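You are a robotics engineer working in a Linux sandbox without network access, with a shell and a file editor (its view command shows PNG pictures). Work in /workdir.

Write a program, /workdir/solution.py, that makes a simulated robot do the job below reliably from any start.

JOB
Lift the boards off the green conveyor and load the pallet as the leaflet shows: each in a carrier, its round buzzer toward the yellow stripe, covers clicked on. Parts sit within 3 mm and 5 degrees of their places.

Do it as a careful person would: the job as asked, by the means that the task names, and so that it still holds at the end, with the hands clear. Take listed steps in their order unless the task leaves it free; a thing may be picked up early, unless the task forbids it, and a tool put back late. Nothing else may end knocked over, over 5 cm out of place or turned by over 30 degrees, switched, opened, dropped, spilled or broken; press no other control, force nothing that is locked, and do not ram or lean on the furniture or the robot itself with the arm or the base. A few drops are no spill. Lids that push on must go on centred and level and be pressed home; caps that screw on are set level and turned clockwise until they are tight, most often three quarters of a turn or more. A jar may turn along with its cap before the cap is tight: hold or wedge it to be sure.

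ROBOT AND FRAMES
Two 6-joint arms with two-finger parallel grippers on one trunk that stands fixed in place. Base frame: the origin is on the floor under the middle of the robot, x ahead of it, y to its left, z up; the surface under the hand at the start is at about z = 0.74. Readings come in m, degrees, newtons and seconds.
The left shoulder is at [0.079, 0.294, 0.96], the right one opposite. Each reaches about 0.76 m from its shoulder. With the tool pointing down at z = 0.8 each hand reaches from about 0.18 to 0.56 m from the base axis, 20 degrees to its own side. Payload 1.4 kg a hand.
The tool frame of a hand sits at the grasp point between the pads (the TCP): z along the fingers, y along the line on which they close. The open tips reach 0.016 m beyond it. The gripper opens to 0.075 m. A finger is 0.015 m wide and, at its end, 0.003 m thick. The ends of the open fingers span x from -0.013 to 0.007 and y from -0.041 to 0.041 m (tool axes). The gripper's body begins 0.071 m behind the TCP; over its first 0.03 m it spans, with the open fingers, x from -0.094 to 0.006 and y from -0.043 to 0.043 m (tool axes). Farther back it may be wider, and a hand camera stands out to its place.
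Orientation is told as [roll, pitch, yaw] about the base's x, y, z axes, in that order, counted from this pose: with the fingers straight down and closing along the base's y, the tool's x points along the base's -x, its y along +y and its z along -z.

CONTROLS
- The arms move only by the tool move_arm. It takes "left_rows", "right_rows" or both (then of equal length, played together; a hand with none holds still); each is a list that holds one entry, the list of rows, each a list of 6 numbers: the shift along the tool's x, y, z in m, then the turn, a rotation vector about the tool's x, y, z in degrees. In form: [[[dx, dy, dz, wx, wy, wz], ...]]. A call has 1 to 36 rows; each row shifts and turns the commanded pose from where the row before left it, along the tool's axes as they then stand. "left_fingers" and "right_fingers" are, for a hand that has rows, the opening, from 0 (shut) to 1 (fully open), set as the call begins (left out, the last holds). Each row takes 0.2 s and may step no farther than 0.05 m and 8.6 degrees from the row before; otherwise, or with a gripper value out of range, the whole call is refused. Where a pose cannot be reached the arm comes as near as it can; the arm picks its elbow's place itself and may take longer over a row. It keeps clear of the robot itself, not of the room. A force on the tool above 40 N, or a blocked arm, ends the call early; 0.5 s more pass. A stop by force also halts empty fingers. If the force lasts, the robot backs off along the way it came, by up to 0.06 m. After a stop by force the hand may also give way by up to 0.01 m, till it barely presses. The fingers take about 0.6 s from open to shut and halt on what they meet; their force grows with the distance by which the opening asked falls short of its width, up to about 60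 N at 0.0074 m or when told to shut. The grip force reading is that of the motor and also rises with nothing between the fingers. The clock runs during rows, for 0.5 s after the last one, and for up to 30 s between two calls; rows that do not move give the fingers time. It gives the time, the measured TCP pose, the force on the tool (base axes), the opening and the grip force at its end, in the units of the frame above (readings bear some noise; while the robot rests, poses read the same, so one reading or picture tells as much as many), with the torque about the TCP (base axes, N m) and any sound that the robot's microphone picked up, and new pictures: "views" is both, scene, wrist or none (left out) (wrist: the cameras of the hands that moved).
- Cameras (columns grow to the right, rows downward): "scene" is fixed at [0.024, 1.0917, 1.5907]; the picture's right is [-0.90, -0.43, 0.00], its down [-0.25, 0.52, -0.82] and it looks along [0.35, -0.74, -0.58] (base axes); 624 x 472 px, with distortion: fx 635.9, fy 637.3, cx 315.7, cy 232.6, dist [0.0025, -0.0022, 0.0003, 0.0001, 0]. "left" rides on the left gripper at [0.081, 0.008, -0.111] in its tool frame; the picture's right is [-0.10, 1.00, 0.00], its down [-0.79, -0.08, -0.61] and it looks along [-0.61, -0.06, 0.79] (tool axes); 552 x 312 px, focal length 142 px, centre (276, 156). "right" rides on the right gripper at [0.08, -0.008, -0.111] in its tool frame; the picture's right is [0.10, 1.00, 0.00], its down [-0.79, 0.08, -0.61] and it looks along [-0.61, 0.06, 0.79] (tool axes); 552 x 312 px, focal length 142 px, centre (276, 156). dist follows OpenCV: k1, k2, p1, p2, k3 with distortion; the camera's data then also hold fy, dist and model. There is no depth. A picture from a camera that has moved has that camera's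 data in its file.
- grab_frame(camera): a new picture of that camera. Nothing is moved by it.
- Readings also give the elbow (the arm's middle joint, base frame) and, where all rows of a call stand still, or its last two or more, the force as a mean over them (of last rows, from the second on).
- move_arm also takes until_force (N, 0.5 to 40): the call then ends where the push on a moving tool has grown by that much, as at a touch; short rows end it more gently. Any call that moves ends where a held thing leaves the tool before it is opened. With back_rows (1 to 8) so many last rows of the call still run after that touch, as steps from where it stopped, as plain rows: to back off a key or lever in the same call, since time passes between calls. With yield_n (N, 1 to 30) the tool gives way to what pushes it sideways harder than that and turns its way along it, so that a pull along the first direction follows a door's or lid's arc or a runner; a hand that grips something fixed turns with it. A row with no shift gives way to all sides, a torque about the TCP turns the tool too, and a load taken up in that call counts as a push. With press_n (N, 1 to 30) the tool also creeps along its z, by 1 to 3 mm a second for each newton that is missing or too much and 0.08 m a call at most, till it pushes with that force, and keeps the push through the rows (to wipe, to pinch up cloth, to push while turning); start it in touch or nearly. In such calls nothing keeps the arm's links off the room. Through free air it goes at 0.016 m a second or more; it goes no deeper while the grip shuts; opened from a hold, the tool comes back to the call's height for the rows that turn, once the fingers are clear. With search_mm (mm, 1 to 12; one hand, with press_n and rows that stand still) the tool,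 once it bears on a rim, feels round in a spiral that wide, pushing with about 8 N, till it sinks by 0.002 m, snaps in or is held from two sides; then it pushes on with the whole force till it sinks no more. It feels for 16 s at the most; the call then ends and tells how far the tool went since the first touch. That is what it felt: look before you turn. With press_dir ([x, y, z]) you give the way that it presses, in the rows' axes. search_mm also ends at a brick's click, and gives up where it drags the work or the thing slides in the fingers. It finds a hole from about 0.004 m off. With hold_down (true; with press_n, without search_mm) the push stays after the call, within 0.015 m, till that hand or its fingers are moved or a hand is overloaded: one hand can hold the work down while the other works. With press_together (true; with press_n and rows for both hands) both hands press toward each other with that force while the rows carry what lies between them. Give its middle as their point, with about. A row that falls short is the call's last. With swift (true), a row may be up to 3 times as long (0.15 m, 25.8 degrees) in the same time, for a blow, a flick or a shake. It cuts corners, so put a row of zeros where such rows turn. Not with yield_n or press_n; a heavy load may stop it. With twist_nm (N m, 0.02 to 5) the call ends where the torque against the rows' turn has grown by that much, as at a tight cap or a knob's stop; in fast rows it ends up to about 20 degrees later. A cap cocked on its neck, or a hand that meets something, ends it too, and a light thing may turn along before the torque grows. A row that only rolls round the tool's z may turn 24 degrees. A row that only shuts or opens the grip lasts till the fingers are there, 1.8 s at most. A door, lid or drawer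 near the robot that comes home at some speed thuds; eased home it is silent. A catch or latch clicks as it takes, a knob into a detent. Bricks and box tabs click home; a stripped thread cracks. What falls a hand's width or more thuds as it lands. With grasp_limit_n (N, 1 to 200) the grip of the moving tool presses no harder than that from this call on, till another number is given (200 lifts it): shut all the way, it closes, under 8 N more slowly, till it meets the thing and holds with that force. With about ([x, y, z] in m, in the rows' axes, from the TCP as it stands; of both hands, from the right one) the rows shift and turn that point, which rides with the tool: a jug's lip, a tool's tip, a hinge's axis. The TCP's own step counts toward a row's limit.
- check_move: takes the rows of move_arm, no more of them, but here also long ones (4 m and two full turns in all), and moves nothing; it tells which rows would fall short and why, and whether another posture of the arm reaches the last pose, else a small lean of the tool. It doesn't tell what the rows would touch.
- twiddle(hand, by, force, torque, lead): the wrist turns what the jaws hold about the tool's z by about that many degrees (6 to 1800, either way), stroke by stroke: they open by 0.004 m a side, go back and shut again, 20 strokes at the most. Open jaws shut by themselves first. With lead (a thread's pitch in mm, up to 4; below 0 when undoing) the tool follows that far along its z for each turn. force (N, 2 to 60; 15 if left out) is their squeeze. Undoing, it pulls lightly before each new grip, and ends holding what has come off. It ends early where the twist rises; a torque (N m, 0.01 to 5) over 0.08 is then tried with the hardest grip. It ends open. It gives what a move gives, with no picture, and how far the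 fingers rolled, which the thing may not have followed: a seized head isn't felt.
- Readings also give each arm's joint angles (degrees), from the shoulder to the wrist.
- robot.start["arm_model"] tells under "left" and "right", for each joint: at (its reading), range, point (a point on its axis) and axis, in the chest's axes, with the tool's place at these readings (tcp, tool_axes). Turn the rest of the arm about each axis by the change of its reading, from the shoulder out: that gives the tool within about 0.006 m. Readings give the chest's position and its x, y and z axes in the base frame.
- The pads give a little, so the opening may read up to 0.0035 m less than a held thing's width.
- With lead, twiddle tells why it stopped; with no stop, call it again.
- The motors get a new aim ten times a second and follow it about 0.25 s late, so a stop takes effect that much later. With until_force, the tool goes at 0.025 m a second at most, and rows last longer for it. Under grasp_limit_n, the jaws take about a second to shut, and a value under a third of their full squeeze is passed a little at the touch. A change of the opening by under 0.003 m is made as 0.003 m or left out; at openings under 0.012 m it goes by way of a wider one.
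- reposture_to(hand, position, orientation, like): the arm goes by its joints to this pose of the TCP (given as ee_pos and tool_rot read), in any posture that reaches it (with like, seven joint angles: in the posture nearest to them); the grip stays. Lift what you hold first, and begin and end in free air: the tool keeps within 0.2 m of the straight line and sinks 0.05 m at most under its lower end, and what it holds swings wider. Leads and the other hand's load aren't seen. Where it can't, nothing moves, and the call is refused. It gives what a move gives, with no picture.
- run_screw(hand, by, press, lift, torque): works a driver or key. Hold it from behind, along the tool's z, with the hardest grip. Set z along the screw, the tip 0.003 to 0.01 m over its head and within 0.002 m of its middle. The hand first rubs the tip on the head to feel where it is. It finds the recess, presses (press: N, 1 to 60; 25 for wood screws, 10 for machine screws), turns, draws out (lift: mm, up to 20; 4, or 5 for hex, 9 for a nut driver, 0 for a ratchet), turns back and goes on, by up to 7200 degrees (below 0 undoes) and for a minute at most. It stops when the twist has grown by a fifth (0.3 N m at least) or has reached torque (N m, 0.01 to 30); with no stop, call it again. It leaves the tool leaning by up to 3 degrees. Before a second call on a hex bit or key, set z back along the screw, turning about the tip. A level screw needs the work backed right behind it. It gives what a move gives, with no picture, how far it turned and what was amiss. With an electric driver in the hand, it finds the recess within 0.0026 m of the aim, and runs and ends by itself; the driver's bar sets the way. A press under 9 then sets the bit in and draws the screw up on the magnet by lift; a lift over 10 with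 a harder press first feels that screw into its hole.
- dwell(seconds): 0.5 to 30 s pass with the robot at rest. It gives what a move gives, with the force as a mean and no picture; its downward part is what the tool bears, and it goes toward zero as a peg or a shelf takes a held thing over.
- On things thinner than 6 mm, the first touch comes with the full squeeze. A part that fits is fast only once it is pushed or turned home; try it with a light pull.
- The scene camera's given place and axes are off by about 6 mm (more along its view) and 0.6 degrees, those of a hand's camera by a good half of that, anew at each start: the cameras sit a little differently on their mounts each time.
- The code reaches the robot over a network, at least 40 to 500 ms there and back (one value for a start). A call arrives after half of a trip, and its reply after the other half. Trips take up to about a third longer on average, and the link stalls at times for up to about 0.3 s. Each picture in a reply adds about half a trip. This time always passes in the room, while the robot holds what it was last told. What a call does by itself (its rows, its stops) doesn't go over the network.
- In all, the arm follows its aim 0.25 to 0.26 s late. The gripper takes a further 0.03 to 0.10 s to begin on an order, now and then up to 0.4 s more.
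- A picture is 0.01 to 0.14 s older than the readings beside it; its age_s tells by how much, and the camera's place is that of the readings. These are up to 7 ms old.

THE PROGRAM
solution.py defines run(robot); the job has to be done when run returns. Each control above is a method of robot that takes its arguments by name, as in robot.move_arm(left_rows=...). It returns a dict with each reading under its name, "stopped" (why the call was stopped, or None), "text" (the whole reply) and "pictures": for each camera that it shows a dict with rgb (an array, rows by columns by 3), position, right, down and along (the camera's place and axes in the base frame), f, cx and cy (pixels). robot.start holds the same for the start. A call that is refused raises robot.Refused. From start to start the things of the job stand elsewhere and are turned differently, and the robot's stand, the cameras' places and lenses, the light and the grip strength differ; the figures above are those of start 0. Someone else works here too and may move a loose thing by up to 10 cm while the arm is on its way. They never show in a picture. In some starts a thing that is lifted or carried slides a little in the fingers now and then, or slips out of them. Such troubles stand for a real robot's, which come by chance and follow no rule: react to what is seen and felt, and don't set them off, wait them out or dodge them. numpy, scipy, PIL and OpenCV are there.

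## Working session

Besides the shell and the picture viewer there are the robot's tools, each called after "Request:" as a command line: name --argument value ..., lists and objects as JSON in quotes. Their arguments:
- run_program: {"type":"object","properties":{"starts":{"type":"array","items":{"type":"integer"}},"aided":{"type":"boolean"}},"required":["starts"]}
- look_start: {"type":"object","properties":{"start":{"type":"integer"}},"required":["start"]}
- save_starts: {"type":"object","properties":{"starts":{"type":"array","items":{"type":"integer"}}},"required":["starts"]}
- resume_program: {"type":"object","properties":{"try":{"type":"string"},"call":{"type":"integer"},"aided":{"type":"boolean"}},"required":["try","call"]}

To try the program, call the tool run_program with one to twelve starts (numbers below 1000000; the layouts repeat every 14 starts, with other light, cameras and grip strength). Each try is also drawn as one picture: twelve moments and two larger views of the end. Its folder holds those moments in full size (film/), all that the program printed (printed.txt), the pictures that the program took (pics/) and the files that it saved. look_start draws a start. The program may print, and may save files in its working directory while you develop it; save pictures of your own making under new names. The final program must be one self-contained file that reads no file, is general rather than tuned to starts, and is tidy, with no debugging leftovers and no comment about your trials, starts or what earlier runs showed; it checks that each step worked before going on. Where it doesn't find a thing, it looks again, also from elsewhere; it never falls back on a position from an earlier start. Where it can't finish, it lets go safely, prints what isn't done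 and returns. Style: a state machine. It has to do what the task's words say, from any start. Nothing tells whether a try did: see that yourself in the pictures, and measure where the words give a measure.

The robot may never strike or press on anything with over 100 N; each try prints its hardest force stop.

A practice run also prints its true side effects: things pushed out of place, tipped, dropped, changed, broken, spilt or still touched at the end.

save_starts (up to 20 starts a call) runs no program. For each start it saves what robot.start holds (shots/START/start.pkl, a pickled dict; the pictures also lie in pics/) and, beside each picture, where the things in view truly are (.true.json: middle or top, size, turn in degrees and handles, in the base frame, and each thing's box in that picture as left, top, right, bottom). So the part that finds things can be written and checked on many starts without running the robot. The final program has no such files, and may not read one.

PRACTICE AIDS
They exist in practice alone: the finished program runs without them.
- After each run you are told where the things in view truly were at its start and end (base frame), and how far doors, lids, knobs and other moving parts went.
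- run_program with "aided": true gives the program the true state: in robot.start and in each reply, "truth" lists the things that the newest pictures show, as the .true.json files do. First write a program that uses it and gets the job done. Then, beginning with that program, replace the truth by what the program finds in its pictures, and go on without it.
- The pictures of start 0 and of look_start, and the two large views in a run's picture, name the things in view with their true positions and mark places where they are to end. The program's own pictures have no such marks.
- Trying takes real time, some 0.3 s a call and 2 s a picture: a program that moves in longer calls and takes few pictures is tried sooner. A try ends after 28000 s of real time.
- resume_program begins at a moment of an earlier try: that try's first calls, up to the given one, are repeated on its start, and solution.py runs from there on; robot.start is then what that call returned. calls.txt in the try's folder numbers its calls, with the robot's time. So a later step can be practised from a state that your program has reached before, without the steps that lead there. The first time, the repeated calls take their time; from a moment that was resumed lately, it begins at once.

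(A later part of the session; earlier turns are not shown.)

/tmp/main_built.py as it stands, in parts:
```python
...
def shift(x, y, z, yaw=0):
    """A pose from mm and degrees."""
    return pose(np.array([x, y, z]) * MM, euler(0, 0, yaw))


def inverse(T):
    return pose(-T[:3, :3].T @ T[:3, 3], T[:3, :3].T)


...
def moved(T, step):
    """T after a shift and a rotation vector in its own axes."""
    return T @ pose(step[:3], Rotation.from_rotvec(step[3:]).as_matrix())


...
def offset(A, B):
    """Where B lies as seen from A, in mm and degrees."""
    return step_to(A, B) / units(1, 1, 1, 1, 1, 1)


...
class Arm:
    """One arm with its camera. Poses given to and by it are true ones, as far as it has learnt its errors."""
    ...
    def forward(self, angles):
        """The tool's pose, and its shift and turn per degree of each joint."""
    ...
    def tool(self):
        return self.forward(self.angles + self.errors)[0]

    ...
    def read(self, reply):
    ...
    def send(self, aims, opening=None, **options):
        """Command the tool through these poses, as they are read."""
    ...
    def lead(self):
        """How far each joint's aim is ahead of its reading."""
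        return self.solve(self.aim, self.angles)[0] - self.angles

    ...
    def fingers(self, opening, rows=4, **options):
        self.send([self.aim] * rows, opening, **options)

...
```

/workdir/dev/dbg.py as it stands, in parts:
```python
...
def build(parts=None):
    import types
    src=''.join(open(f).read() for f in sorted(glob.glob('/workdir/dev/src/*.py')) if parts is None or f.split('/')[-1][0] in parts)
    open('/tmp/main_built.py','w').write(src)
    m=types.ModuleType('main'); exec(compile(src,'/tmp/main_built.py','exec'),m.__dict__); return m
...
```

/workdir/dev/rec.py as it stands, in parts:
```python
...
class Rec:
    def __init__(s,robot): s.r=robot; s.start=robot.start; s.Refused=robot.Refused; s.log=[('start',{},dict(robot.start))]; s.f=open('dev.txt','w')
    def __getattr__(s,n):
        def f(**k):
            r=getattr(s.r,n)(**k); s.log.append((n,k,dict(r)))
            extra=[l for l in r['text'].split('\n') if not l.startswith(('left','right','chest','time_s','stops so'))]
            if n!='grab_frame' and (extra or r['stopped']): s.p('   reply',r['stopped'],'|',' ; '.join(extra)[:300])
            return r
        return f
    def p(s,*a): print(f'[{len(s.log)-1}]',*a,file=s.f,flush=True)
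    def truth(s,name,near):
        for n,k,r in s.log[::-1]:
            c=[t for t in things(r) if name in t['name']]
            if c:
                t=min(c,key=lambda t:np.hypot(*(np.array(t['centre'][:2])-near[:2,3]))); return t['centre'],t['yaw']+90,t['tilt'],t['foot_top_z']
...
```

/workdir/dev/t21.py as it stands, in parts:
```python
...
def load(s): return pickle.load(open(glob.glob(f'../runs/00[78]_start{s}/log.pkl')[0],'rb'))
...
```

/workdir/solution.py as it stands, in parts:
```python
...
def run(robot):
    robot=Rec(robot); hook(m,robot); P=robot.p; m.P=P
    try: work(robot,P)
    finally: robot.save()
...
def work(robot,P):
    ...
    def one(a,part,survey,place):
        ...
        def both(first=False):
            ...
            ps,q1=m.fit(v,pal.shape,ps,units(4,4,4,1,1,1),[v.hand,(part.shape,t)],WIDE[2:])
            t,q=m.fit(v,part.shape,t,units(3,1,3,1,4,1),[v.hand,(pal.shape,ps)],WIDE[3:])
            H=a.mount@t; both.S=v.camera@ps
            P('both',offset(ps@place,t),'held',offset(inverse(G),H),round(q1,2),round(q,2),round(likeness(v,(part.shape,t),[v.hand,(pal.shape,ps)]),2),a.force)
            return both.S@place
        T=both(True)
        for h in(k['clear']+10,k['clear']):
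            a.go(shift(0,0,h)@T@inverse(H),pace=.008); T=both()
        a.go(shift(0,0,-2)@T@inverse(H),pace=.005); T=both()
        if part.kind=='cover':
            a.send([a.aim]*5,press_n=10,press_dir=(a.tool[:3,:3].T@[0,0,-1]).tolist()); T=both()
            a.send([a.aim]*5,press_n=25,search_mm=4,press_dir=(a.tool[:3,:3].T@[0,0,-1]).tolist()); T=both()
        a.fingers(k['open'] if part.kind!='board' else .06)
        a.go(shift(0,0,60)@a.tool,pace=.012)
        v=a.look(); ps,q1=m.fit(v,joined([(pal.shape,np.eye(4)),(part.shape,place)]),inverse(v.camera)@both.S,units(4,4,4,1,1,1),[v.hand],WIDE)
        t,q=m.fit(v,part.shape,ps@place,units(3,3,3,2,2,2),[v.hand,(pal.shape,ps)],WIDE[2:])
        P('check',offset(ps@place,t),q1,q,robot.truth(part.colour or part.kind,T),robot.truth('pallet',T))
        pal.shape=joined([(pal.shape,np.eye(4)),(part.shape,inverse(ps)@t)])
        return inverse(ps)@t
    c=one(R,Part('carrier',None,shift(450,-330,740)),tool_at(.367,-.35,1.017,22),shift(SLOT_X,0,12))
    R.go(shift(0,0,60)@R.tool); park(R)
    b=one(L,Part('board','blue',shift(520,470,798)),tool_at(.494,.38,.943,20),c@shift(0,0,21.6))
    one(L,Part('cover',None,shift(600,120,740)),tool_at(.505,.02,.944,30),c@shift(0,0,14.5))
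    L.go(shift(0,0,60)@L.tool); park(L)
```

View /tmp/a.png

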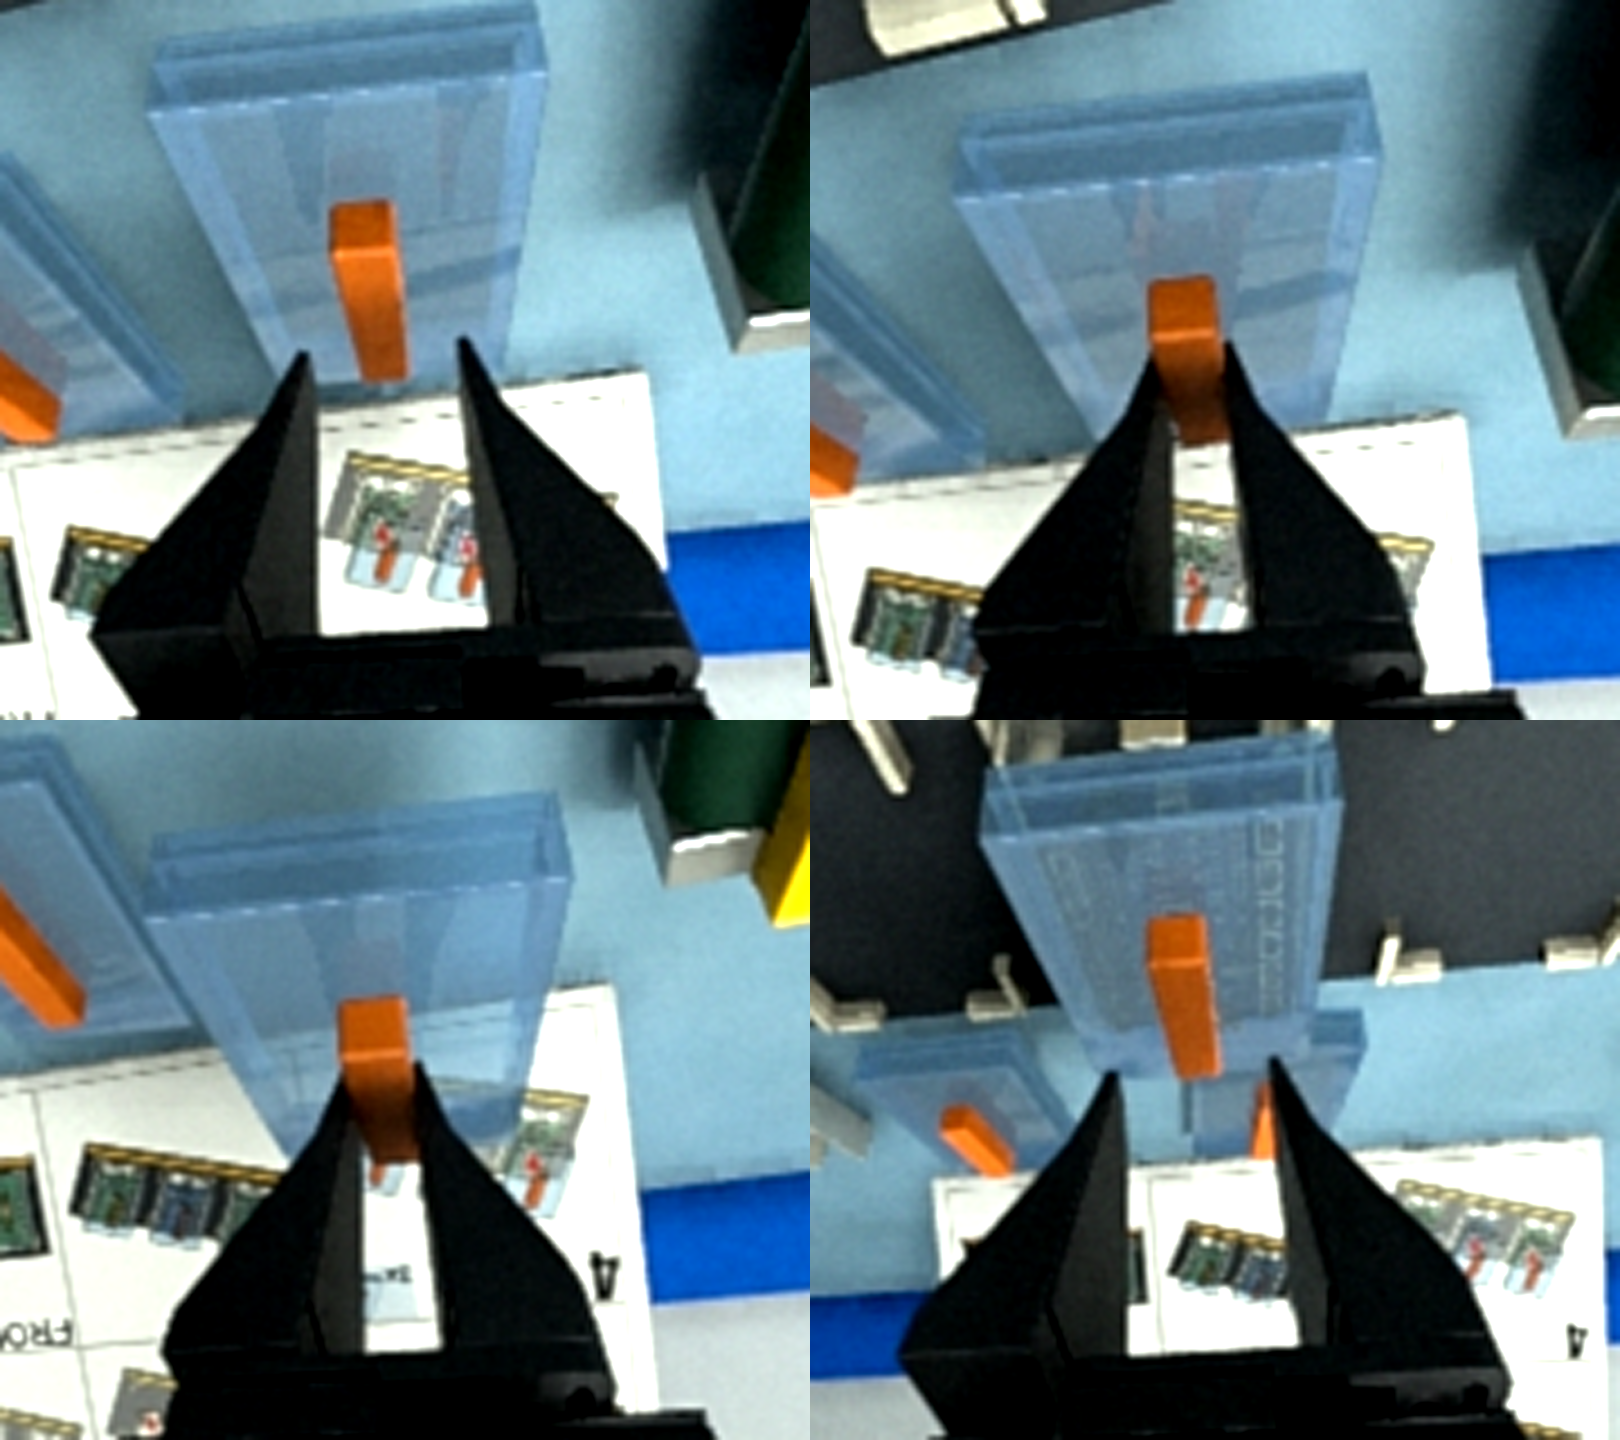

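```bash
cd /workdir/dev; cat > t24.py <<'E'
from dbg import *
import sys
m=build('abcd')
class Fake: pass
def series(path,side):
    log=pickle.load(open(path,'rb')); f=Fake(); f.start=log[0][2]; a=m.Arm(f,side); out=[]
    for i,(n,k,r) in enumerate(log[1:],1):
        if n!='move_arm' or side+'_rows' not in k: continue
        for row in k[side+'_rows'][0]: a.aim=m.moved(a.aim,np.array(row)*[1,1,1,m.DEG,m.DEG,m.DEG])
        q0=a.angles; a.read(r)
        if r['stopped'] or 'press_n' in k: break
        J=a.forward(a.angles)[1]/m.DEG
        tau=J.T@np.r_[r[side+'_force'],r[side+'_moment']]
        out.append((i,a.angles,a.angles-q0,a.lead(),tau))
    return out
if __name__=='__main__':
  for side in('left','right'):
    s=series(sys.argv[1],side)
    Ld=np.array([x[3] for x in s]);Ta=np.array([x[4] for x in s])
    for j in range(6): 
        p=np.polyfit(Ld[:,j],Ta[:,j],1); print(j,p,np.std(Ta[:,j]-np.polyval(p,Ld[:,j])),np.std(Ta[:,j]))
    for x in s: print(x[0],x[1].round(0),x[2],x[3],x[4])
E
python t24.py ../runs/012_start0/log.pkl
```

```text
0 [-0.09  0.1 ] 0.2637993922194783 0.2647291099957857
1 [-0.42  0.13] 0.8182057940579965 0.94505949924148
2 [-0.63 -0.07] 0.5331034482109286 0.7458130581660661
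3 [0.17 0.27] 0.4359490932763606 0.4462862025944832
4 [-0.07 -0.03] 0.08458152111188662 0.09453504759656445
5 [-0.04 -0.01] 0.05848708134151431 0.060920990557158335
1 [ -6.   3. 108.  69.  90.  -6.] [-24.54 -14.05  19.17  -6.03  -0.49 -24.44] [-0.51 -1.12  0.75 -0.56 -0.76 -0.54] [ 0.1  -0.07 -0.56 -0.4  -0.01  0.01]
3 [ -4.  22. 121.  53.  91.  -4.] [  1.84  18.74  13.19 -15.84   0.95   2.56] [ 0.32  1.12  0.14 -0.09  0.57  0.39] [ 0.11 -0.23 -0.12  0.15 -0.12  0.04]
5 [39. 37. 62. 69. 99. 38.] [ 42.71  15.54 -58.24  16.12   8.08  41.59] [ 0.42  1.17 -0.81  0.25  0.86  0.52] [-0.32  0.23  0.82  0.77  0.08 -0.09]
7 [26. 42. 71. 71. 88.  6.] [-12.9    5.18   8.51   2.14 -11.19 -32.43] [-0.31  1.11 -0.04  0.4  -0.52 -0.45] [ 0.21  0.39  0.67  0.43 -0.05  0.03]
9 [ 42.  52.  55.  61. 108.  52.] [ 16.47   9.44 -16.04  -9.97  20.18  45.86] [ 0.21  1.14 -0.41  0.07  0.72  0.41] [-0.4   0.72  1.26  1.03  0.08 -0.21]
11 [ -6.   2. 109.  72.  89.  -4.] [-48.24 -49.53  54.04  10.53 -19.34 -55.21] [-0.47 -0.65 -0.64  0.59 -0.72 -0.64] [ 0.12 -0.07 -0.32 -0.21 -0.03  0.01]
45 [-11.  29.  77.  58.  85.  -8.] [ -4.89  26.85 -31.71 -13.3   -3.63  -4.4 ] [-0.45  0.99 -0.88 -0.56 -0.79 -0.46] [-0.31  0.    0.49  0.51  0.15 -0.03]
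47 [-21.  57.  46.  70.  81. -30.] [-10.71  27.29 -31.18  11.34  -3.84 -21.56] [-0.39  1.66 -1.62  0.89 -0.71 -0.43] [ 0.18  0.33  1.    1.05 -0.02  0.13]
49 [-22.  55.  55.  61.  81. -30.] [-0.27 -1.03  8.87 -9.01 -0.36 -0.06] [-0.28  0.58  0.34 -0.35 -0.53  0.21] [ 0.25 -1.02 -0.75 -0.21 -0.09  0.02]
51 [-22.  56.  57.  58.  81. -29.] [ 0.24  1.    2.1  -2.39  0.13  0.26] [ 0.08  1.27  0.59 -0.54  0.28  0.39] [-0.13 -0.63 -0.38 -0.05  0.03 -0.04]
52 [-22.  57.  57.  58.  81. -29.] [-0.01  0.02  0.02  0.   -0.08  0.08] [ 0.09  1.26  0.58 -0.54  0.36  0.31] [ 0.24 -1.71 -0.84  0.1  -0.18  0.02]
54 [-22.  56.  48.  69.  81. -29.] [-0.01 -0.03 -9.43 11.12  0.07  0.13] [ 0.11 -1.75 -1.33  0.59  0.29  0.18] [ 0.05  0.95  0.47 -0.06 -0.01  0.02]
56 [41. 49. 68. 55. 98. 43.] [ 63.05  -7.76  20.33 -13.93  16.94  72.15] [-0.06  1.35  0.43 -0.5   0.95  0.62] [-0.01 -0.58 -0.44 -0.11  0.01 -0.03]
58 [38. 60. 52. 60. 97. 39.] [ -3.64  11.11 -15.98   4.59  -0.73  -3.81] [-0.3   1.19 -0.83  0.18 -0.46 -0.52] [-0.12  1.23  1.57  1.11  0.1  -0.1 ]
60 [38. 60. 54. 58. 97. 39.] [ 0.09  0.48  2.08 -2.52  0.05 -0.2 ] [-0.09  1.13 -0.1  -0.06 -0.28 -0.48] [ 0.31 -0.43 -0.26 -0.03 -0.1   0.04]
62 [38. 60. 54. 57. 97. 39.] [ 0.18  0.19  0.4  -1.02  0.11  0.03] [ 0.07  1.43  0.35 -0.4   0.49 -0.08] [ 0.21 -0.51 -0.33 -0.06 -0.11  0.05]
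64 [38. 61. 54. 57. 97. 39.] [-0.1   0.14 -0.08  0.02 -0.06  0.01] [ 0.18  1.29  0.43 -0.42  0.55 -0.08] [ 0.45  0.24  0.43  0.36 -0.15 -0.01]
65 [38. 59. 45. 68. 97. 39.] [ 0.   -1.16 -9.48 11.69  0.02 -0.07] [ 0.11 -1.53 -1.68  0.76  0.53 -0.01] [ 0.26  0.46  0.15 -0.16 -0.12  0.04]
67 [ 35.  45.  55.  61. 105.  33.] [ -3.21 -14.67   9.78  -7.13   7.38  -5.8 ] [-0.16 -0.99 -1.86 -0.26  1.3  -0.42] [ 0.31  0.62  0.41  0.11 -0.16  0.03]
69 [18. 62. 46. 49. 93. 10.] [-16.8   16.71  -8.42 -12.43 -11.71 -22.59] [-0.26  1.5  -1.16 -0.12 -0.53 -0.52] [ 0.34  0.34  1.13  1.19 -0.07 -0.02]
71 [18. 63. 51. 41. 93. 10.] [ 0.03  1.87  5.24 -7.21 -0.01 -0.08] [ 0.01  1.38  0.94 -1.09 -0.36 -0.54] [-0.47 -0.4  -0.23 -0.02  0.14 -0.  ]
73 [18. 64. 54. 38. 93. 10.] [ 0.23  0.96  2.78 -3.89  0.24  0.01] [ 0.12  1.65  0.58 -0.8   0.63 -0.07] [ 0.26 -1.28 -0.72 -0.13 -0.09 -0.  ]
74 [18. 64. 54. 37. 94. 10.] [ 0.01 -0.05  0.15 -0.27  0.24 -0.  ] [ 0.11  1.7   0.43 -0.53  0.39 -0.07] [ 0.16 -2.16 -1.18 -0.11 -0.14  0.05]
76 [18. 62. 41. 54. 93. 10.] [ -0.11  -2.37 -13.3   16.57  -0.11  -0.03] [ 0.22 -1.6  -0.51  0.25  0.5  -0.04] [ 0.41  0.78  0.39  0.01 -0.14  0.04]
78 [ 41.  46.  73.  43. 106.  38.] [ 22.73 -16.34  32.05 -10.95  12.67  28.08] [-0.03  1.3  -0.49 -0.44  0.85  0.36] [ 0.32 -0.35 -0.19 -0.   -0.12 -0.02]
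80 [ 40.  48.  72.  42. 105.  38.] [-0.56  2.33 -0.99 -0.54 -0.62 -0.49] [-0.28  1.26 -1.15 -0.85 -0.68 -0.36] [ 0.04  0.79  1.17  0.79 -0.03 -0.06]
82 [ 40.  49.  73.  40. 105.  38.] [-0.    0.65  0.68 -2.04 -0.56 -0.1 ] [-0.3   1.44  0.15 -0.64 -0.6  -0.5 ] [-0.22 -0.24  0.07  0.2   0.07  0.02]
84 [ 40.  49.  74.  38. 105.  38.] [-0.03  0.45  0.66 -1.94  0.1  -0.25] [-0.35  2.55  0.97 -1.61 -0.78 -0.13] [ 0.63 -3.   -1.33  0.25  0.08 -0.  ]
0 [-0.29  0.07] 0.19328923275995694 0.2240738562171109
1 [-0.3   0.08] 0.5796623888507751 0.6572778371556234
2 [-0.52  0.07] 0.4013390738867959 0.5634015985666588
3 [0.02 0.19] 0.32847982652994 0.32887054650456377
4 [ 0.   -0.03] 0.09143045270797343 0.09143108555029454
5 [-0.07 -0.  ] 0.04207771922833335 0.05220772867652679
2 [ -6.   4. 108.  69.  90.  -6.] [21.22 -1.88  4.62 -3.48 -0.81 20.72] [ 0.45  0.76  0.36 -0.48 -0.38  0.78] [ 0.08 -0.25 -0.36 -0.07 -0.03 -0.01]
12 [ -4.  22. 120.  53.  91.  -4.] [  2.33  18.2   12.45 -15.52   1.48   2.57] [ 0.38  0.77  0.28 -0.28  0.48  0.6 ] [ 0.26  0.11  0.32  0.24 -0.22  0.02]
14 [ 39.  37.  63.  69. 100.  38.] [ 42.67  15.1  -57.77  15.56   8.29  41.58] [ 0.53  1.2  -0.91  0.58  0.55  0.74] [-0.05  0.47  1.    0.8   0.02 -0.14]
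16 [26. 42. 69. 64. 90.  7.] [-12.76   4.68   6.78  -4.87  -9.7  -31.04] [-0.32  1.05 -0.15 -0.19 -0.38 -0.47] [ 0.35  0.17  0.79  0.74 -0.12  0.02]
18 [ 42.  51.  54.  53. 109.  50.] [ 16.17   9.31 -14.84 -11.14  19.61  43.4 ] [ 0.43  1.42 -1.1   0.81  0.55  0.7 ] [-0.32 -0.    0.67  0.77  0.1  -0.16]
21 [-10.  -3.  98.  57.  86.  -7.] [-52.01 -53.9   43.2    4.84 -22.96 -57.21] [-0.43 -0.95 -1.15  0.86 -0.55 -0.67] [ 0.06  0.35  0.3  -0.01 -0.05  0.07]
23 [  1.  26. 106.  36.  89.  -5.] [ 11.08  29.16   8.48 -21.34   2.99   2.18] [ 0.51  1.06 -0.79 -0.56  0.46  0.37] [ 0.03  0.43  1.07  0.68 -0.03  0.01]
25 [  2.  30. 110.  28.  89.  -5.] [ 1.02  3.78  4.19 -8.27  0.02  0.23] [ 0.41  1.19  0.36 -0.36  0.46  0.41] [ 0.03 -0.23 -0.19 -0.04 -0.03 -0.02]
27 [  2.  33. 111.  23.  90.  -4.] [ 0.05  3.13  1.14 -4.38  0.1   0.05] [ 0.51  1.08  0.63 -0.62  0.65  0.73] [-0.1  -0.5  -0.27  0.03  0.01 -0.01]
28 [  2.  33. 112.  23.  90.  -4.] [ 0.05  0.02  0.14 -0.16  0.03  0.14] [ 0.47  1.05  0.49 -0.46  0.62  0.58] [-0.31 -1.61 -0.93 -0.01 -0.02 -0.02]
30 [  2.  24. 107.  38.  90.  -4.] [-0.02 -8.91 -5.03 14.34  0.01 -0.13] [ 0.45 -1.74 -1.24  0.93  0.52  0.65] [-0.36  0.51  0.21 -0.12  0.13 -0.04]
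32 [36. 51. 66. 54. 93. 38.] [ 34.07  26.19 -41.    16.03   3.07  42.1 ] [-0.06  1.21  0.05 -0.02  0.32  0.62] [ 0.44  0.5   0.48  0.24 -0.17 -0.  ]
34 [36. 52. 68. 51. 92. 38.] [-0.8   1.03  1.93 -3.01 -0.72  0.03] [-0.43  1.2   0.61 -0.59 -0.73  0.09] [-0.04 -0.21 -0.07  0.07 -0.01 -0.04]
36 [35. 52. 69. 48. 92. 37.] [-0.14  0.73  1.54 -2.38 -0.38 -0.42] [-0.44  1.09  0.7  -0.69 -0.75 -0.31] [ 0.16 -0.22 -0.15 -0.02 -0.04  0.  ]
38 [35. 53. 70. 46. 91. 37.] [-0.19  0.92  1.25 -2.55 -0.32  0.09] [-0.27  1.5   0.7  -0.79 -0.58  0.34] [ 0.09 -1.74 -0.84  0.04  0.11 -0.01]
40 [35. 54. 70. 46. 91. 37.] [-0.02  0.22 -0.05 -0.06 -0.2   0.  ] [-0.25  1.28  0.75 -0.72 -0.38  0.34] [ 0.37 -0.37  0.04  0.24 -0.1  -0.02]
41 [35. 49. 64. 56. 91. 37.] [-0.14 -4.32 -5.78 10.16  0.07 -0.04] [-0.11 -1.63 -1.32  1.06 -0.45  0.38] [-0.08  0.9   0.4  -0.1   0.11 -0.04]
43 [35. 47. 53. 69. 91. 37.] [ -0.09  -2.36 -11.48  12.78  -0.07  -0.09] [-0.02 -0.26 -0.92  0.8  -0.38  0.47] [ 0.27  0.38  0.56  0.41 -0.11 -0.02]
44 [ -6.   2. 108.  64.  90.  -4.] [-41.   -44.81  54.93  -4.4   -1.06 -41.14] [-0.52 -0.99  0.56  0.63  0.46 -0.65] [ 0.15 -0.22 -0.59 -0.33 -0.07  0.04]
```

```bash
cd /workdir; sed -n '18,22p;80,94p' runs/012_start0/calls.txt; cd dev; python - <<'E'
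s=open('rec.py').read()
s=s.replace("def __init__(s,robot): s.r=robot; s.start=robot.start; s.Refused=robot.Refused; s.log=[('start',{},dict(robot.start))]; s.f=open('dev.txt','w')",
"""def __init__(s,robot,replay=None):
        s.old=pickle.load(open(f'/workdir/runs/{replay[0]}/log.pkl','rb'))[:replay[1]+1] if replay else []
        s.r=robot; s.start=s.old[0][2] if replay else robot.start; s.Refused=robot.Refused; s.log=[('start',{},dict(s.start))]; s.f=open('dev.txt','w')""")
s=s.replace("            r=getattr(s.r,n)(**k); s.log.append((n,k,dict(r)))",
"""            if len(s.log)<len(s.old):
                n0,k0,r=s.old[len(s.log)]; assert n0==n,(len(s.log),n0,n)
                for key in k0:
                    if key.endswith('rows') and key!='back_rows' and (np.shape(k0[key])!=np.shape(k.get(key)) or not np.allclose(k0[key],k[key],atol=1e-4)): print('REPLAY DIFFERS',len(s.log),file=s.f)
            else: r=getattr(s.r,n)(**k)
            s.log.append((n,k,dict(r)))""")
s=s.replace("    def p(s,*a): print(","    def p(s,*a):\n        if len(s.log)>=len(s.old): print(")
s=s.replace("if n!='grab_frame' and (extra or r['stopped']): s.p('   reply',r['stopped'],'|',' ; '.join(extra)[:300])","if n!='grab_frame' and (extra or r['stopped']): s.p('   reply','STOP' if r['stopped'] else '',' ; '.join(extra)[:300])")
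open('rec.py','w').write(s)
s=open('/workdir/solution.py').read()
s=s.replace("robot=Rec(robot);","robot=Rec(robot,('012_start0',83));")
a=s.index("        a.go(shift(0,0,-2)@T"); b=s.index("        a.fingers(k['open'] if")
s=s[:a]+'''        if part.kind!='cover': a.go(shift(0,0,-2)@T@inverse(H),pace=.005); T=both()
        else:
            def to(x,y,h,pace=.002):
                goal=T@shift(x,y,h+11.5)@inverse(H); a.go(goal,pace=pace); P('  to',x,y,h,'reading miss',offset(goal@H,a.tool@H),a.lead())
            for x,y in((0,0),(0,0),(0,0),(1,0),(-1,0),(0,1),(0,-1),(0,0)):
                P('TRIAL',x,y)
                to(x,y,16,.006); T=both(); to(x,y,7); T=both(); to(x,y,2); T=both(); to(x,y,-1); T=both(); to(x,y,-4); T=both()
                P(robot.truth('cover',T))
            return
'''+s[b:]
open('/workdir/solution.py','w').write(s)
E
```

```text
18 38.4 s move_arm
19 38.8 s grab_frame
20 39.7 s check_move
21 44.2 s move_arm
22 44.5 s grab_frame
80 146.8 s move_arm
81 147.2 s grab_frame
82 149.5 s move_arm
83 149.8 s grab_frame
84 152.5 s move_arm
85 152.9 s grab_frame
86 155.2 s move_arm
87 155.6 s grab_frame
88 173.0 s move_arm
89 173.4 s grab_frame
90 175.7 s move_arm
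91 178.4 s move_arm
92 178.8 s grab_frame
93 181.2 s move_arm
94 184.9 s move_arm
```

Request:
resume_program --try "012_start0" --call 83 --aided true

```text
start 0: the program ran to its end; ended at 280 s after 82 calls; force stops 0; side effects: wj cover0 is still touched; picture: runs/013_start0/film.png
truly, at the start (base frame, m): board pallet middle [0.449, -0.02, 0.751], turned -91.0 degrees; aluminium board carrier middle [0.562, -0.252, 0.753], turned -84.0 degrees; aluminium board carrier middle [0.431, -0.288, 0.753], turned -82.0 degrees; aluminium board carrier middle [0.392, -0.46, 0.753], turned -100.0 degrees; green controller board middle [0.512, 0.374, 0.805], turned -87.0 degrees; blue controller board middle [0.519, 0.475, 0.805], turned -100.0 degrees; green controller board middle [0.513, 0.293, 0.805], turned -88.0 degrees; transit cover middle [0.594, 0.119, 0.758], turned -98.0 degrees; transit cover middle [0.599, 0.001, 0.758], turned -98.0 degrees; transit cover middle [0.595, -0.144, 0.758], turned -90.0 degrees
truly, at the end (base frame, m): board pallet middle [0.449, -0.02, 0.751], turned -91.0 degrees; aluminium board carrier middle [0.562, -0.252, 0.753], turned -84.0 degrees; aluminium board carrier middle [0.452, -0.02, 0.766], turned -91.0 degrees; aluminium board carrier middle [0.392, -0.46, 0.753], turned -100.0 degrees; green controller board middle [0.512, 0.374, 0.805], turned -87.0 degrees; blue controller board middle [0.452, -0.02, 0.781], turned -91.0 degrees; green controller board middle [0.513, 0.293, 0.805], turned -88.0 degrees; transit cover middle [0.28, 0.326, 0.933], turned -90.0 degrees; transit cover middle [0.599, 0.001, 0.758], turned -98.0 degrees; transit cover middle [0.595, -0.144, 0.758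], turned -90.0 degrees
```

```bash
cd /workdir; cat $(ls -d runs/* | tail -1)/dev.txt | sed 's/held \[[^]]*\]//; s/  */ /g'
```

```text
[83] both [ 0.04 -0.68 16.3 -0.02 -0.15 -0.09] 0.88 0.7 0.75 [-0.5 0.8 0.8]
[83] TRIAL 0 0
[84] to 0 0 16 reading miss [-2.3 2.72 -6.98 0.59 0.73 -0.08] [-0.21 -1.66 -1.27 0.37 -0.53 -0.1 ]
[85] both [-2.82 2.86 19.43 1. 0.97 -0. ] 0.89 0.67 0.75 [-0.5 -0.3 -1.4]
[86] to 0 0 7 reading miss [-0.09 1.16 -2.09 0.31 0.21 -0.01] [-0.23 -1.67 0.39 -0.87 -0.68 0.03]
[87] both [-0.48 0.7 16.9 0.25 0.17 0.01] 0.88 0.69 0.74 [ 1.3 -2. -0.8]
[88] to 0 0 2 reading miss [ 0.63 -1. -0.18 -0.5 -0.15 -0.06] [-0.22 0.3 -0.19 -0.06 -0.28 -0. ]
[89] both [ 0.76 -1.44 13.61 -0.38 -0.09 -0.06] 0.88 0.71 0.73 [ 0.9 -1.7 0.2]
[90] to 0 0 -1 reading miss [ 1.18 0.04 1.59 -0.08 -0.25 0.03] [-0.17 1.42 0.01 -0.35 0.75 -0. ]
[91] both [ 0.52 -0.12 12.6 -0.12 -0.15 0.05] 0.89 0.69 0.72 [-0.3 -0.3 0. ]
[92] to 0 0 -4 reading miss [ 0.95 -0.1 2.13 -0.09 -0.22 0.1 ] [-0.15 1.45 0.09 -0.51 0.57 -0.16]
[93] both [ 1.3 0.28 9.45 0.11 -0.36 0.3 ] 0.88 0.69 0.71 [0.2 0.2 0.6]
[93] ([0.453, -0.02, 0.795], -1.0, 1, [0.776, 0.815])
[93] TRIAL 0 0
[94] to 0 0 16 reading miss [ 0.17 1.12 -2.08 0.2 0.13 0.14] [-0.12 -1.76 -1.16 0.41 -0.7 -0.48]
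[95] both [-0.17 1.03 25.78 0.4 0.34 0.15] 0.89 0.67 0.79 [ 1.1 -0.8 -0.8]
[96] to 0 0 7 reading miss [ 0.13 -0.84 1.2 -0.43 0.1 -0.05] [ 0.02 0.23 0.01 -0.43 -0.22 -0.44]
[97] both [-0.02 -1.35 20.52 -0.6 0.04 -0.13] 0.88 0.7 0.75 [ 1.1 -0.7 0.1]
[98] to 0 0 2 reading miss [ 0.3 -1.29 1.68 -0.23 -0.06 -0.23] [ 0.03 1.44 0.16 -0.49 1.03 -0.21]
[99] both [ 0.27 -0.74 15.1 -0.3 -0.07 -0.17] 0.89 0.7 0.74 [ 1.1 -0.2 0.5]
[100] to 0 0 -1 reading miss [ 0.24 0.27 1.09 0.06 -0.05 -0.13] [ 0.06 1.49 0.07 -0.59 0.92 0.4 ]
[101] both [ 0.54 0.82 11.45 0.24 0.04 0.07] 0.89 0.69 0.73 [-0.6 0.5 0.8]
[102] to 0 0 -4 reading miss [ 0.77 -0.22 0.97 -0.12 -0.16 0.2 ] [ 0.07 1.53 0.05 -0.5 -0.28 0.25]
[103] both [ 0.92 0.32 8.28 0.06 -0.31 0.34] 0.87 0.66 0.71 [ 0.3 -0.4 0.4]
[103] ([0.453, -0.02, 0.794], -1.0, 1, [0.775, 0.814])
[103] TRIAL 0 0
[104] to 0 0 16 reading miss [-0.22 0.87 -3.08 0.07 0.13 -0.19] [ 0.1 -1.77 -1.57 0.88 -0.49 -0.18]
[105] both [-1.12 0.94 23.78 0.37 0.45 -0.07] 0.89 0.69 0.78 [ 0.1 0.6 -2.1]
[106] to 0 0 7 reading miss [ 1.5 -0.72 2.74 -0.26 -0.33 -0.08] [ 0.1 0.17 -0. -0.3 -0.31 0.08]
[107] both [ 1.18 -1.43 21.93 -0.49 -0.23 -0.3 ] 0.87 0.7 0.77 [ 2.6 -0.8 0.3]
[108] to 0 0 2 reading miss [ 0.46 -0.04 1.36 -0.18 0.12 0.05] [ 0.16 1.46 0.25 -0.66 1.18 0.46]
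[109] both [ 0.2 -0.82 14.86 -0.24 0.06 -0.06] 0.87 0.69 0.73 [-0.5 0.2 0.4]
[110] to 0 0 -1 reading miss [ 0.81 -0.17 0.62 0.05 -0.07 0.02] [ 0.05 1.34 0.46 -0.72 0.99 0.46]
[111] both [ 0.58 0.52 11.18 0.17 0.02 0.18] 0.88 0.71 0.72 [-0.3 0. 1.3]
[112] to 0 0 -4 reading miss [-0.32 0.86 -1.71 0.11 0.1 0.08] [ 0.08 1.27 0.16 -0.51 -0.22 0.02]
[113] both [ 0.46 0.57 5.85 0.09 -0.24 0.26] 0.87 0.72 0.7 [0. 0.1 1.4]
[113] ([0.453, -0.02, 0.792], -1.0, 1, [0.773, 0.811])
[113] TRIAL 1 0
[114] to 1 0 16 reading miss [-0.77 1.49 -1.92 0.25 0.17 0.25] [-0.04 -1.83 -1.48 0.57 -0.68 -0.63]
[115] both [-0.63 1.48 24.9 0.72 0.55 0.23] 0.87 0.68 0.78 [ 0. -0.4 -1.8]
[116] to 1 0 7 reading miss [ 1.85 -0.35 4.37 -0.19 -0.3 0.17] [-0.15 -1.32 0.62 -0.95 -0.69 -0.52]
[117] both [ 1.83 -1.46 23.33 -0.38 -0.38 -0.03] 0.86 0.7 0.77 [ 2.9 -2.1 -0.5]
[118] to 1 0 2 reading miss [-0.7 -0.28 -1.67 -0.02 0.15 -0.31] [-0.25 1.26 0.25 -0.53 -0.18 -0.19]
[119] both [-0.02 -0.75 12.58 -0.21 0.11 -0.38] 0.86 0.7 0.72 [-2. -0.1 2.7]
[120] to 1 0 -1 reading miss [ 0.17 1.22 -1.09 0.25 -0.03 0.18] [-0.28 1.2 -0.96 -0.65 0.79 0.4 ]
[121] both [ 0.54 1.37 8.98 0.35 -0.04 0.11] 0.87 0.67 0.72 [-2.1 1.5 0.4]
[122] to 1 0 -4 reading miss [-0.72 0.04 0.07 -0.04 0.17 -0.07] [-0.29 1.29 -0.69 -0.75 -0.54 0.24]
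[123] both [ 0.64 0.35 7.87 0.17 -0.14 0.2 ] 0.85 0.7 0.71 [-2.3 1.7 0.3]
[123] ([0.453, -0.02, 0.794], -1.0, 1, [0.774, 0.813])
[123] TRIAL -1 0
[124] to -1 0 16 reading miss [ 0.91 1.46 0.25 0.1 -0.07 0.15] [-0.07 -1.76 -1.41 0.55 -0.73 0.03]
[125] both [-0.54 1.27 27.07 0.44 0.42 0.19] 0.86 0.67 0.79 [ 0.4 0.6 -1. ]
[126] to -1 0 7 reading miss [ 1.01 -1.3 3.41 -0.46 -0.38 -0.06] [ 0.04 -0.52 0.07 -0.37 -0.48 -0.2 ]
[127] both [ 0.56 -0.67 22.19 -0.56 -0.28 -0.03] 0.86 0.67 0.77 [ 2.3 -2.4 -0.1]
[128] to -1 0 2 reading miss [ 1.74 0.6 2.82 0. -0.39 0.04] [ 0.12 1.57 0.18 -0.49 0.71 0.19]
[129] both [ 0.31 0.79 16.42 -0.21 -0.03 0.07] 0.85 0.68 0.75 [-0.1 0.2 0.6]
[130] to -1 0 -1 reading miss [ 1.43 0.76 1.02 -0.27 -0.1 0.05] [ 0.28 1.64 -0.01 -0.23 1.01 0.59]
[131] both [ 0.53 0.97 11.48 -0.22 -0.36 0.1 ] 0.87 0.7 0.73 [0.5 0.2 1.3]
[132] to -1 0 -4 reading miss [ 1.51 0.97 0.96 -0.11 -0.1 0.15] [ 0.25 1.64 -1.45 0.35 0.69 0.52]
[133] both [-0.13 1.33 8.11 0.02 -0.21 0.27] 0.86 0.68 0.71 [-2.3 1.8 -0.3]
[133] ([0.452, -0.019, 0.794], -1.0, 1, [0.775, 0.813])
[133] TRIAL 0 1
[134] to 0 1 16 reading miss [ 0.12 1.1 -0.82 0.02 -0.03 0.03] [ 0.08 -1.58 -1.85 0.98 -0.65 -0.37]
[135] both [-0.55 1.55 26.08 0.39 0.2 0.2 ] 0.86 0.67 0.78 [-1.1 0.8 -1.7]
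[136] to 0 1 7 reading miss [-0.89 0.82 -1.04 -0.14 0.17 0.19] [-0.02 1.75 -0.44 -0.07 -0.48 -0.63]
[137] both [-1.87 0.11 18.47 -0.41 0.04 -0.21] 0.88 0.7 0.74 [-0.4 -0.5 0.8]
[138] to 0 1 2 reading miss [ 0.05 -0.69 0.57 -0.16 0.07 -0.23] [-0.1 1.64 -1.65 -0.2 1.05 -0.22]
[139] both [-1.31 0.01 14.12 -0.29 0.29 -0.28] 0.87 0.7 0.73 [-1.4 2.4 0.9]
[140] to 0 1 -1 reading miss [ 0.6 -0.13 0.44 -0.11 -0.05 -0.11] [-0.1 1.67 -0.31 -0.07 1.06 0.24]
[141] both [ 0.58 0.41 11.13 -0. -0.09 -0.08] 0.86 0.67 0.72 [0.2 0.2 0.1]
[142] to 0 1 -4 reading miss [-0.27 0.32 -1.31 0.23 0.21 0.1 ] [-0.2 1.3 0.19 -0.52 0.7 0.37]
[143] both [-0.55 1.42 6.06 0.24 0.25 -0. ] 0.87 0.68 0.7 [-0.5 -0.2 2. ]
[143] ([0.452, -0.019, 0.792], -1.0, 1, [0.772, 0.811])
[143] TRIAL 0 -1
[144] to 0 -1 16 reading miss [ 1.31 0.58 0.7 0.19 -0.19 0.23] [ 0.07 -1.73 -1.28 0.59 0.69 0.38]
[145] both [ 1.65 1.53 27.49 0.56 -0.11 0.53] 0.85 0.71 0.78 [-0.1 0.4 -1.7]
[146] to 0 -1 7 reading miss [ 0.27 1.37 -0.63 0.23 0.09 0.17] [ 0.13 1.49 0.22 -0.61 -0.72 -0.48]
[147] both [ 1.17 0.3 18.93 0.08 0.05 0.41] 0.86 0.67 0.75 [-0.1 0.4 1. ]
[148] to 0 -1 2 reading miss [ 0.77 1.22 -0.13 -0.07 0.04 0.35] [ 0.23 1.56 0.11 -0.52 -0.64 -0.64]
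[149] both [ 0.37 0.09 13.35 -0. 0.07 0.29] 0.87 0.7 0.73 [0.2 1. 1.7]
[150] to 0 -1 -1 reading miss [0.79 1.11 0.6 0. 0.08 0.16] [ 0.22 1.54 0.32 -0.76 -0.61 -0.45]
[151] both [ 0.38 0.02 11.03 0.14 0.15 0.1 ] 0.87 0.67 0.72 [-0.2 0.8 1.6]
[152] to 0 -1 -4 reading miss [ 0.19 1.24 -1.68 0.06 0.24 0.04] [ 0.22 1.34 0.19 -0.69 -0.52 -0.28]
[153] both [-0.09 0.04 5.88 0.24 0.17 0.05] 0.88 0.72 0.7 [ 0.5 -0.5 3.1]
[153] ([0.452, -0.021, 0.792], -1.0, 1, [0.772, 0.811])
[153] TRIAL 0 0
[154] to 0 0 16 reading miss [-0.71 1.18 -1.42 0.17 0.28 0.05] [ 0.09 -1.85 -1.39 0.42 -0.61 -0.45]
[155] both [-1.64 1.06 25.68 0.41 0.61 0.09] 0.88 0.67 0.78 [ 0.3 0.6 -1.6]
[156] to 0 0 7 reading miss [ 1.05 -0.93 1.33 -0.34 -0.3 0.08] [ 0.05 1.11 -0.04 -0.3 -0.38 -0.52]
[157] both [ 0.84 -1.9 20.72 -0.6 -0.32 -0.09] 0.86 0.7 0.76 [-1. 1.4 0.3]
[158] to 0 0 2 reading miss [ 0.37 0.84 -0.83 0.18 -0.09 0.02] [ 0.03 1.47 -0.05 -0.35 0.8 -0.37]
[159] both [-0.08 0.67 12.67 0.26 0.05 0.03] 0.88 0.7 0.73 [0.2 0.5 0.9]
[160] to 0 0 -1 reading miss [ 0.55 0.73 -0.89 0.16 0.16 0.04] [ 0.04 1.2 0.44 -0.78 -0.46 -0.3 ]
[161] both [ 0.23 0.48 9.96 0.33 -0.1 0.05] 0.88 0.7 0.71 [0.4 0.3 0.5]
[162] to 0 0 -4 reading miss [ 0.7 0.83 -1.55 0.02 -0. 0. ] [-0.01 1.36 0.15 -0.37 -0.63 -0.24]
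[163] both [-0.35 -0.06 5.92 0.15 -0.05 -0.07] 0.88 0.71 0.7 [-0.5 0.8 1.4]
[163] ([0.452, -0.021, 0.792], -1.0, 1, [0.772, 0.811])
```

```bash
cd /workdir; python - <<'E'
s=open('/workdir/solution.py').read()
a=s.index("            for x,y in((0,0),(0,0)"); b=s.index("        a.fingers(k['open'] if")
s=s[:a]+'''            x=y=0
            to(x,y,16,.006); T=both(); to(x,y,7); T=both(); to(x,y,2); T=both(); to(x,y,-1); T=both(); to(x,y,-4); T=both(); to(x,y,-7); T=both()
            for n in (5,10,15,20,25,30):
                a.send([a.aim]*10,press_n=n,press_dir=(a.tool[:3,:3].T@[0,0,-1]).tolist()); T=both(); P(n,a.lead(),robot.truth('cover',T),robot.log[-2][2]['time_s'])
            a.send([a.aim]*3); T=both(); P(a.lead())
'''+s[b:]
s=s.replace("    L.go(shift(0,0,60)@L.tool); park(L)","    L.go(shift(0,0,60)@L.tool); P(L.lead()); park(L); P(L.lead())").replace("T=both(); to(x,y,7)","T=both(); to(x,y,7)")
s=s.replace("a.go(shift(0,0,60)@a.tool,pace=.012)","a.go(shift(0,0,60)@a.tool,pace=.012); P('lead',a.lead())")
open('/workdir/solution.py','w').write(s)
E
```

```text
(no output)
```

Request:
resume_program --try "012_start0" --call 83 --aided true

```text
start 0: the program ran to its end; ended at 210 s after 31 calls; force stops 0; side effects: none; picture: runs/014_start0/film.png
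truly, at the start (base frame, m): board pallet middle [0.449, -0.02, 0.751], turned -91.0 degrees; aluminium board carrier middle [0.562, -0.252, 0.753], turned -84.0 degrees; aluminium board carrier middle [0.431, -0.288, 0.753], turned -82.0 degrees; aluminium board carrier middle [0.392, -0.46, 0.753], turned -100.0 degrees; green controller board middle [0.512, 0.374, 0.805], turned -87.0 degrees; blue controller board middle [0.519, 0.475, 0.805], turned -100.0 degrees; green controller board middle [0.513, 0.293, 0.805], turned -88.0 degrees; transit cover middle [0.594, 0.119, 0.758], turned -98.0 degrees; transit cover middle [0.599, 0.001, 0.758], turned -98.0 degrees; transit cover middle [0.595, -0.144, 0.758], turned -90.0 degrees
truly, at the end (base frame, m): board pallet middle [0.449, -0.02, 0.751], turned -91.0 degrees; aluminium board carrier middle [0.562, -0.252, 0.753], turned -84.0 degrees; aluminium board carrier middle [0.454, 0.065, 0.795], turned 88.0 degrees; aluminium board carrier middle [0.392, -0.46, 0.753], turned -100.0 degrees; green controller board middle [0.512, 0.374, 0.805], turned -87.0 degrees; blue controller board middle [0.455, 0.064, 0.776], turned 88.0 degrees; green controller board middle [0.513, 0.293, 0.805], turned -88.0 degrees; transit cover middle [0.454, 0.065, 0.771], turned 88.0 degrees; transit cover middle [0.599, 0.001, 0.758], turned -98.0 degrees; transit cover middle [0.595, -0.144, 0.758], turned -90.0 degrees
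```

```bash
cd /workdir; cat $(ls -d runs/* | tail -1)/dev.txt | sed 's/  */ /g' | tail -32
```

```text
[83] both [ 0.04 -0.68 16.3 -0.02 -0.15 -0.09] held [-0.65 0.02 -1.44 0.6 -1.56 0.58] 0.88 0.7 0.75 [-0.5 0.8 0.8]
[84] to 0 0 16 reading miss [-1.49 2.08 -5.87 0.5 0.73 -0.02] [-0.18 -1.78 -0.81 0.06 -0.48 -0.16]
[85] both [-2.58 2.14 20.62 0.81 1.11 -0.15] held [-0.93 0.06 -1.43 0.68 -1.29 0.51] 0.9 0.68 0.72 [-0.3 1.1 -0.9]
[86] to 0 0 7 reading miss [ 0.46 0.71 -1.69 0.12 0.2 -0.12] [-0.1 -1.65 0.49 -0.81 0.48 0.51]
[87] both [ 0.08 -0.04 16.98 0.02 0.21 -0.09] held [-0.9 0.07 -1.38 0.62 -1.34 0.55] 0.88 0.7 0.71 [ 2.8 -1.5 0. ]
[88] to 0 0 2 reading miss [ 0.91 -0.59 0.72 -0.3 -0.09 0.05] [ 0.02 -0.45 0.35 -0.57 1.01 0.45]
[89] both [ 0.8 -0.45 14.39 -0.27 -0.16 0.06] held [-0.61 0.02 -1.37 0.62 -1.47 0.53] 0.88 0.71 0.7 [ 1.5 -0.6 0.8]
[90] to 0 0 -1 reading miss [ 0.04 0.2 0.74 -0.09 -0.03 -0.01] [ 0.09 1.42 0.21 -0.59 0.9 0.3 ]
[91] both [ 0.31 0.19 11.45 0.03 -0.02 0.15] held [-0.57 0.08 -1.53 0.78 -1.5 0.61] 0.88 0.71 0.69 [-0.1 -0.1 1.1]
[92] to 0 0 -4 reading miss [-0.31 0.41 -1.79 -0.03 -0.08 0. ] [ 0.05 1.4 -0.19 -0.07 0.31 -0.22]
[93] both [-0.37 0.82 5.73 0.12 -0.12 0.24] held [-0.48 0.06 -1.49 0.85 -1.56 0.7 ] 0.85 0.71 0.67 [-1.9 2. 0.5]
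[94] to 0 0 -7 reading miss [ 0.28 0.79 1.14 -0.02 -0.12 0.16] [-0.02 1.59 -1.14 -0.3 -0.7 -0.52]
[95] both [-0.27 0.77 5.85 0.09 -0.15 0.23] held [-0.54 0.11 -1.42 0.85 -1.57 0.7 ] 0.86 0.7 0.67 [-2.6 2. 1.6]
[97] both [ 1.29 -0.26 5.58 0.04 -0.31 -0.04] held [-0.64 0.21 -1.47 0.91 -1.4 0.75] 0.87 0.71 0.68 [-3. 1.8 5.1]
[97] 5 [-0.11 1.47 -1.08 0.08 -0.73 -0.29] ([0.454, -0.021, 0.792], -1.0, 1, [0.773, 0.81]) 177.5
[99] both [ 1.78 -0.37 5.33 0.19 -0.47 -0.25] held [-0.6 0.25 -1.48 0.99 -1.43 0.78] 0.86 0.68 0.68 [-3.2 0.9 9.9]
[99] 10 [-0.12 1.38 -1.15 0.36 -0.76 -0.02] ([0.454, -0.021, 0.791], -2.0, 1, [0.773, 0.81]) 181.1
[101] both [ 1.9 -0.53 5.18 0.34 -0.65 -0.51] held [-0.67 0.3 -1.4 1.02 -1.45 0.77] 0.86 0.71 0.68 [-4.5 3.4 14.1]
[101] 15 [-0.26 1.36 -1.3 0.62 -0.9 0.17] ([0.454, -0.021, 0.791], -2.0, 0, [0.773, 0.809]) 184.8
[103] both [ 1.96 -0.75 4.94 0.41 -0.73 -0.53] held [-0.66 0.29 -1.48 1.03 -1.32 0.78] 0.87 0.73 0.68 [-7. 2.9 20.4]
[103] 20 [-0.26 1.34 -1.4 0.81 -1.04 0.16] ([0.454, -0.021, 0.791], -2.0, 0, [0.773, 0.809]) 188.5
[104] reply heard: snap
[105] both [ 1.4 -0.5 4.21 0.69 -0.93 -0.51] held [-0.67 0.34 -1.38 1.12 -1.39 0.84] 0.87 0.74 0.68 [-7.3 4.8 24. ]
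[105] 25 [-0.39 1.31 -1.7 1.12 -1.25 0.17] ([0.454, -0.021, 0.79], -2.0, 0, [0.772, 0.808]) 192.2
[107] both [ 1.48 -0.44 4.1 0.93 -0.89 -0.42] held [-0.74 0.44 -1.45 1.36 -1.1 0.94] 0.87 0.73 0.68 [-10.1 6.5 30.1]
[107] 30 [-0.48 1.29 -1.8 1.35 -1.39 0.15] ([0.454, -0.021, 0.79], -2.0, 0, [0.772, 0.808]) 195.8
[109] both [ 1.48 -0.32 4.2 1.09 -0.98 -0.33] held [-0.79 0.53 -1.35 1.5 -1.12 1.04] 0.87 0.72 0.68 [-10.4 6.1 30.2]
[109] [-0.49 1.3 -1.83 1.39 -1.45 0.16]
[111] lead [ -0.62 -3.86 -10.77 14.22 -1.58 0.24]
[112] check [ 1.38 -0.88 3.9 0.1 -0.52 -0.97] 0.7990003693499489 0.7083442282964185 ([0.454, -0.021, 0.79], -2.0, 0, [0.772, 0.808]) ([0.449, -0.02, 0.751], -1.0, 0, [0.74, 0.762])
[113] [ -0.31 -4.61 -11.02 14.94 -0.65 0.19]
[114] [ 0.1 -3.41 -16.17 18.17 0.47 -0.01]
```

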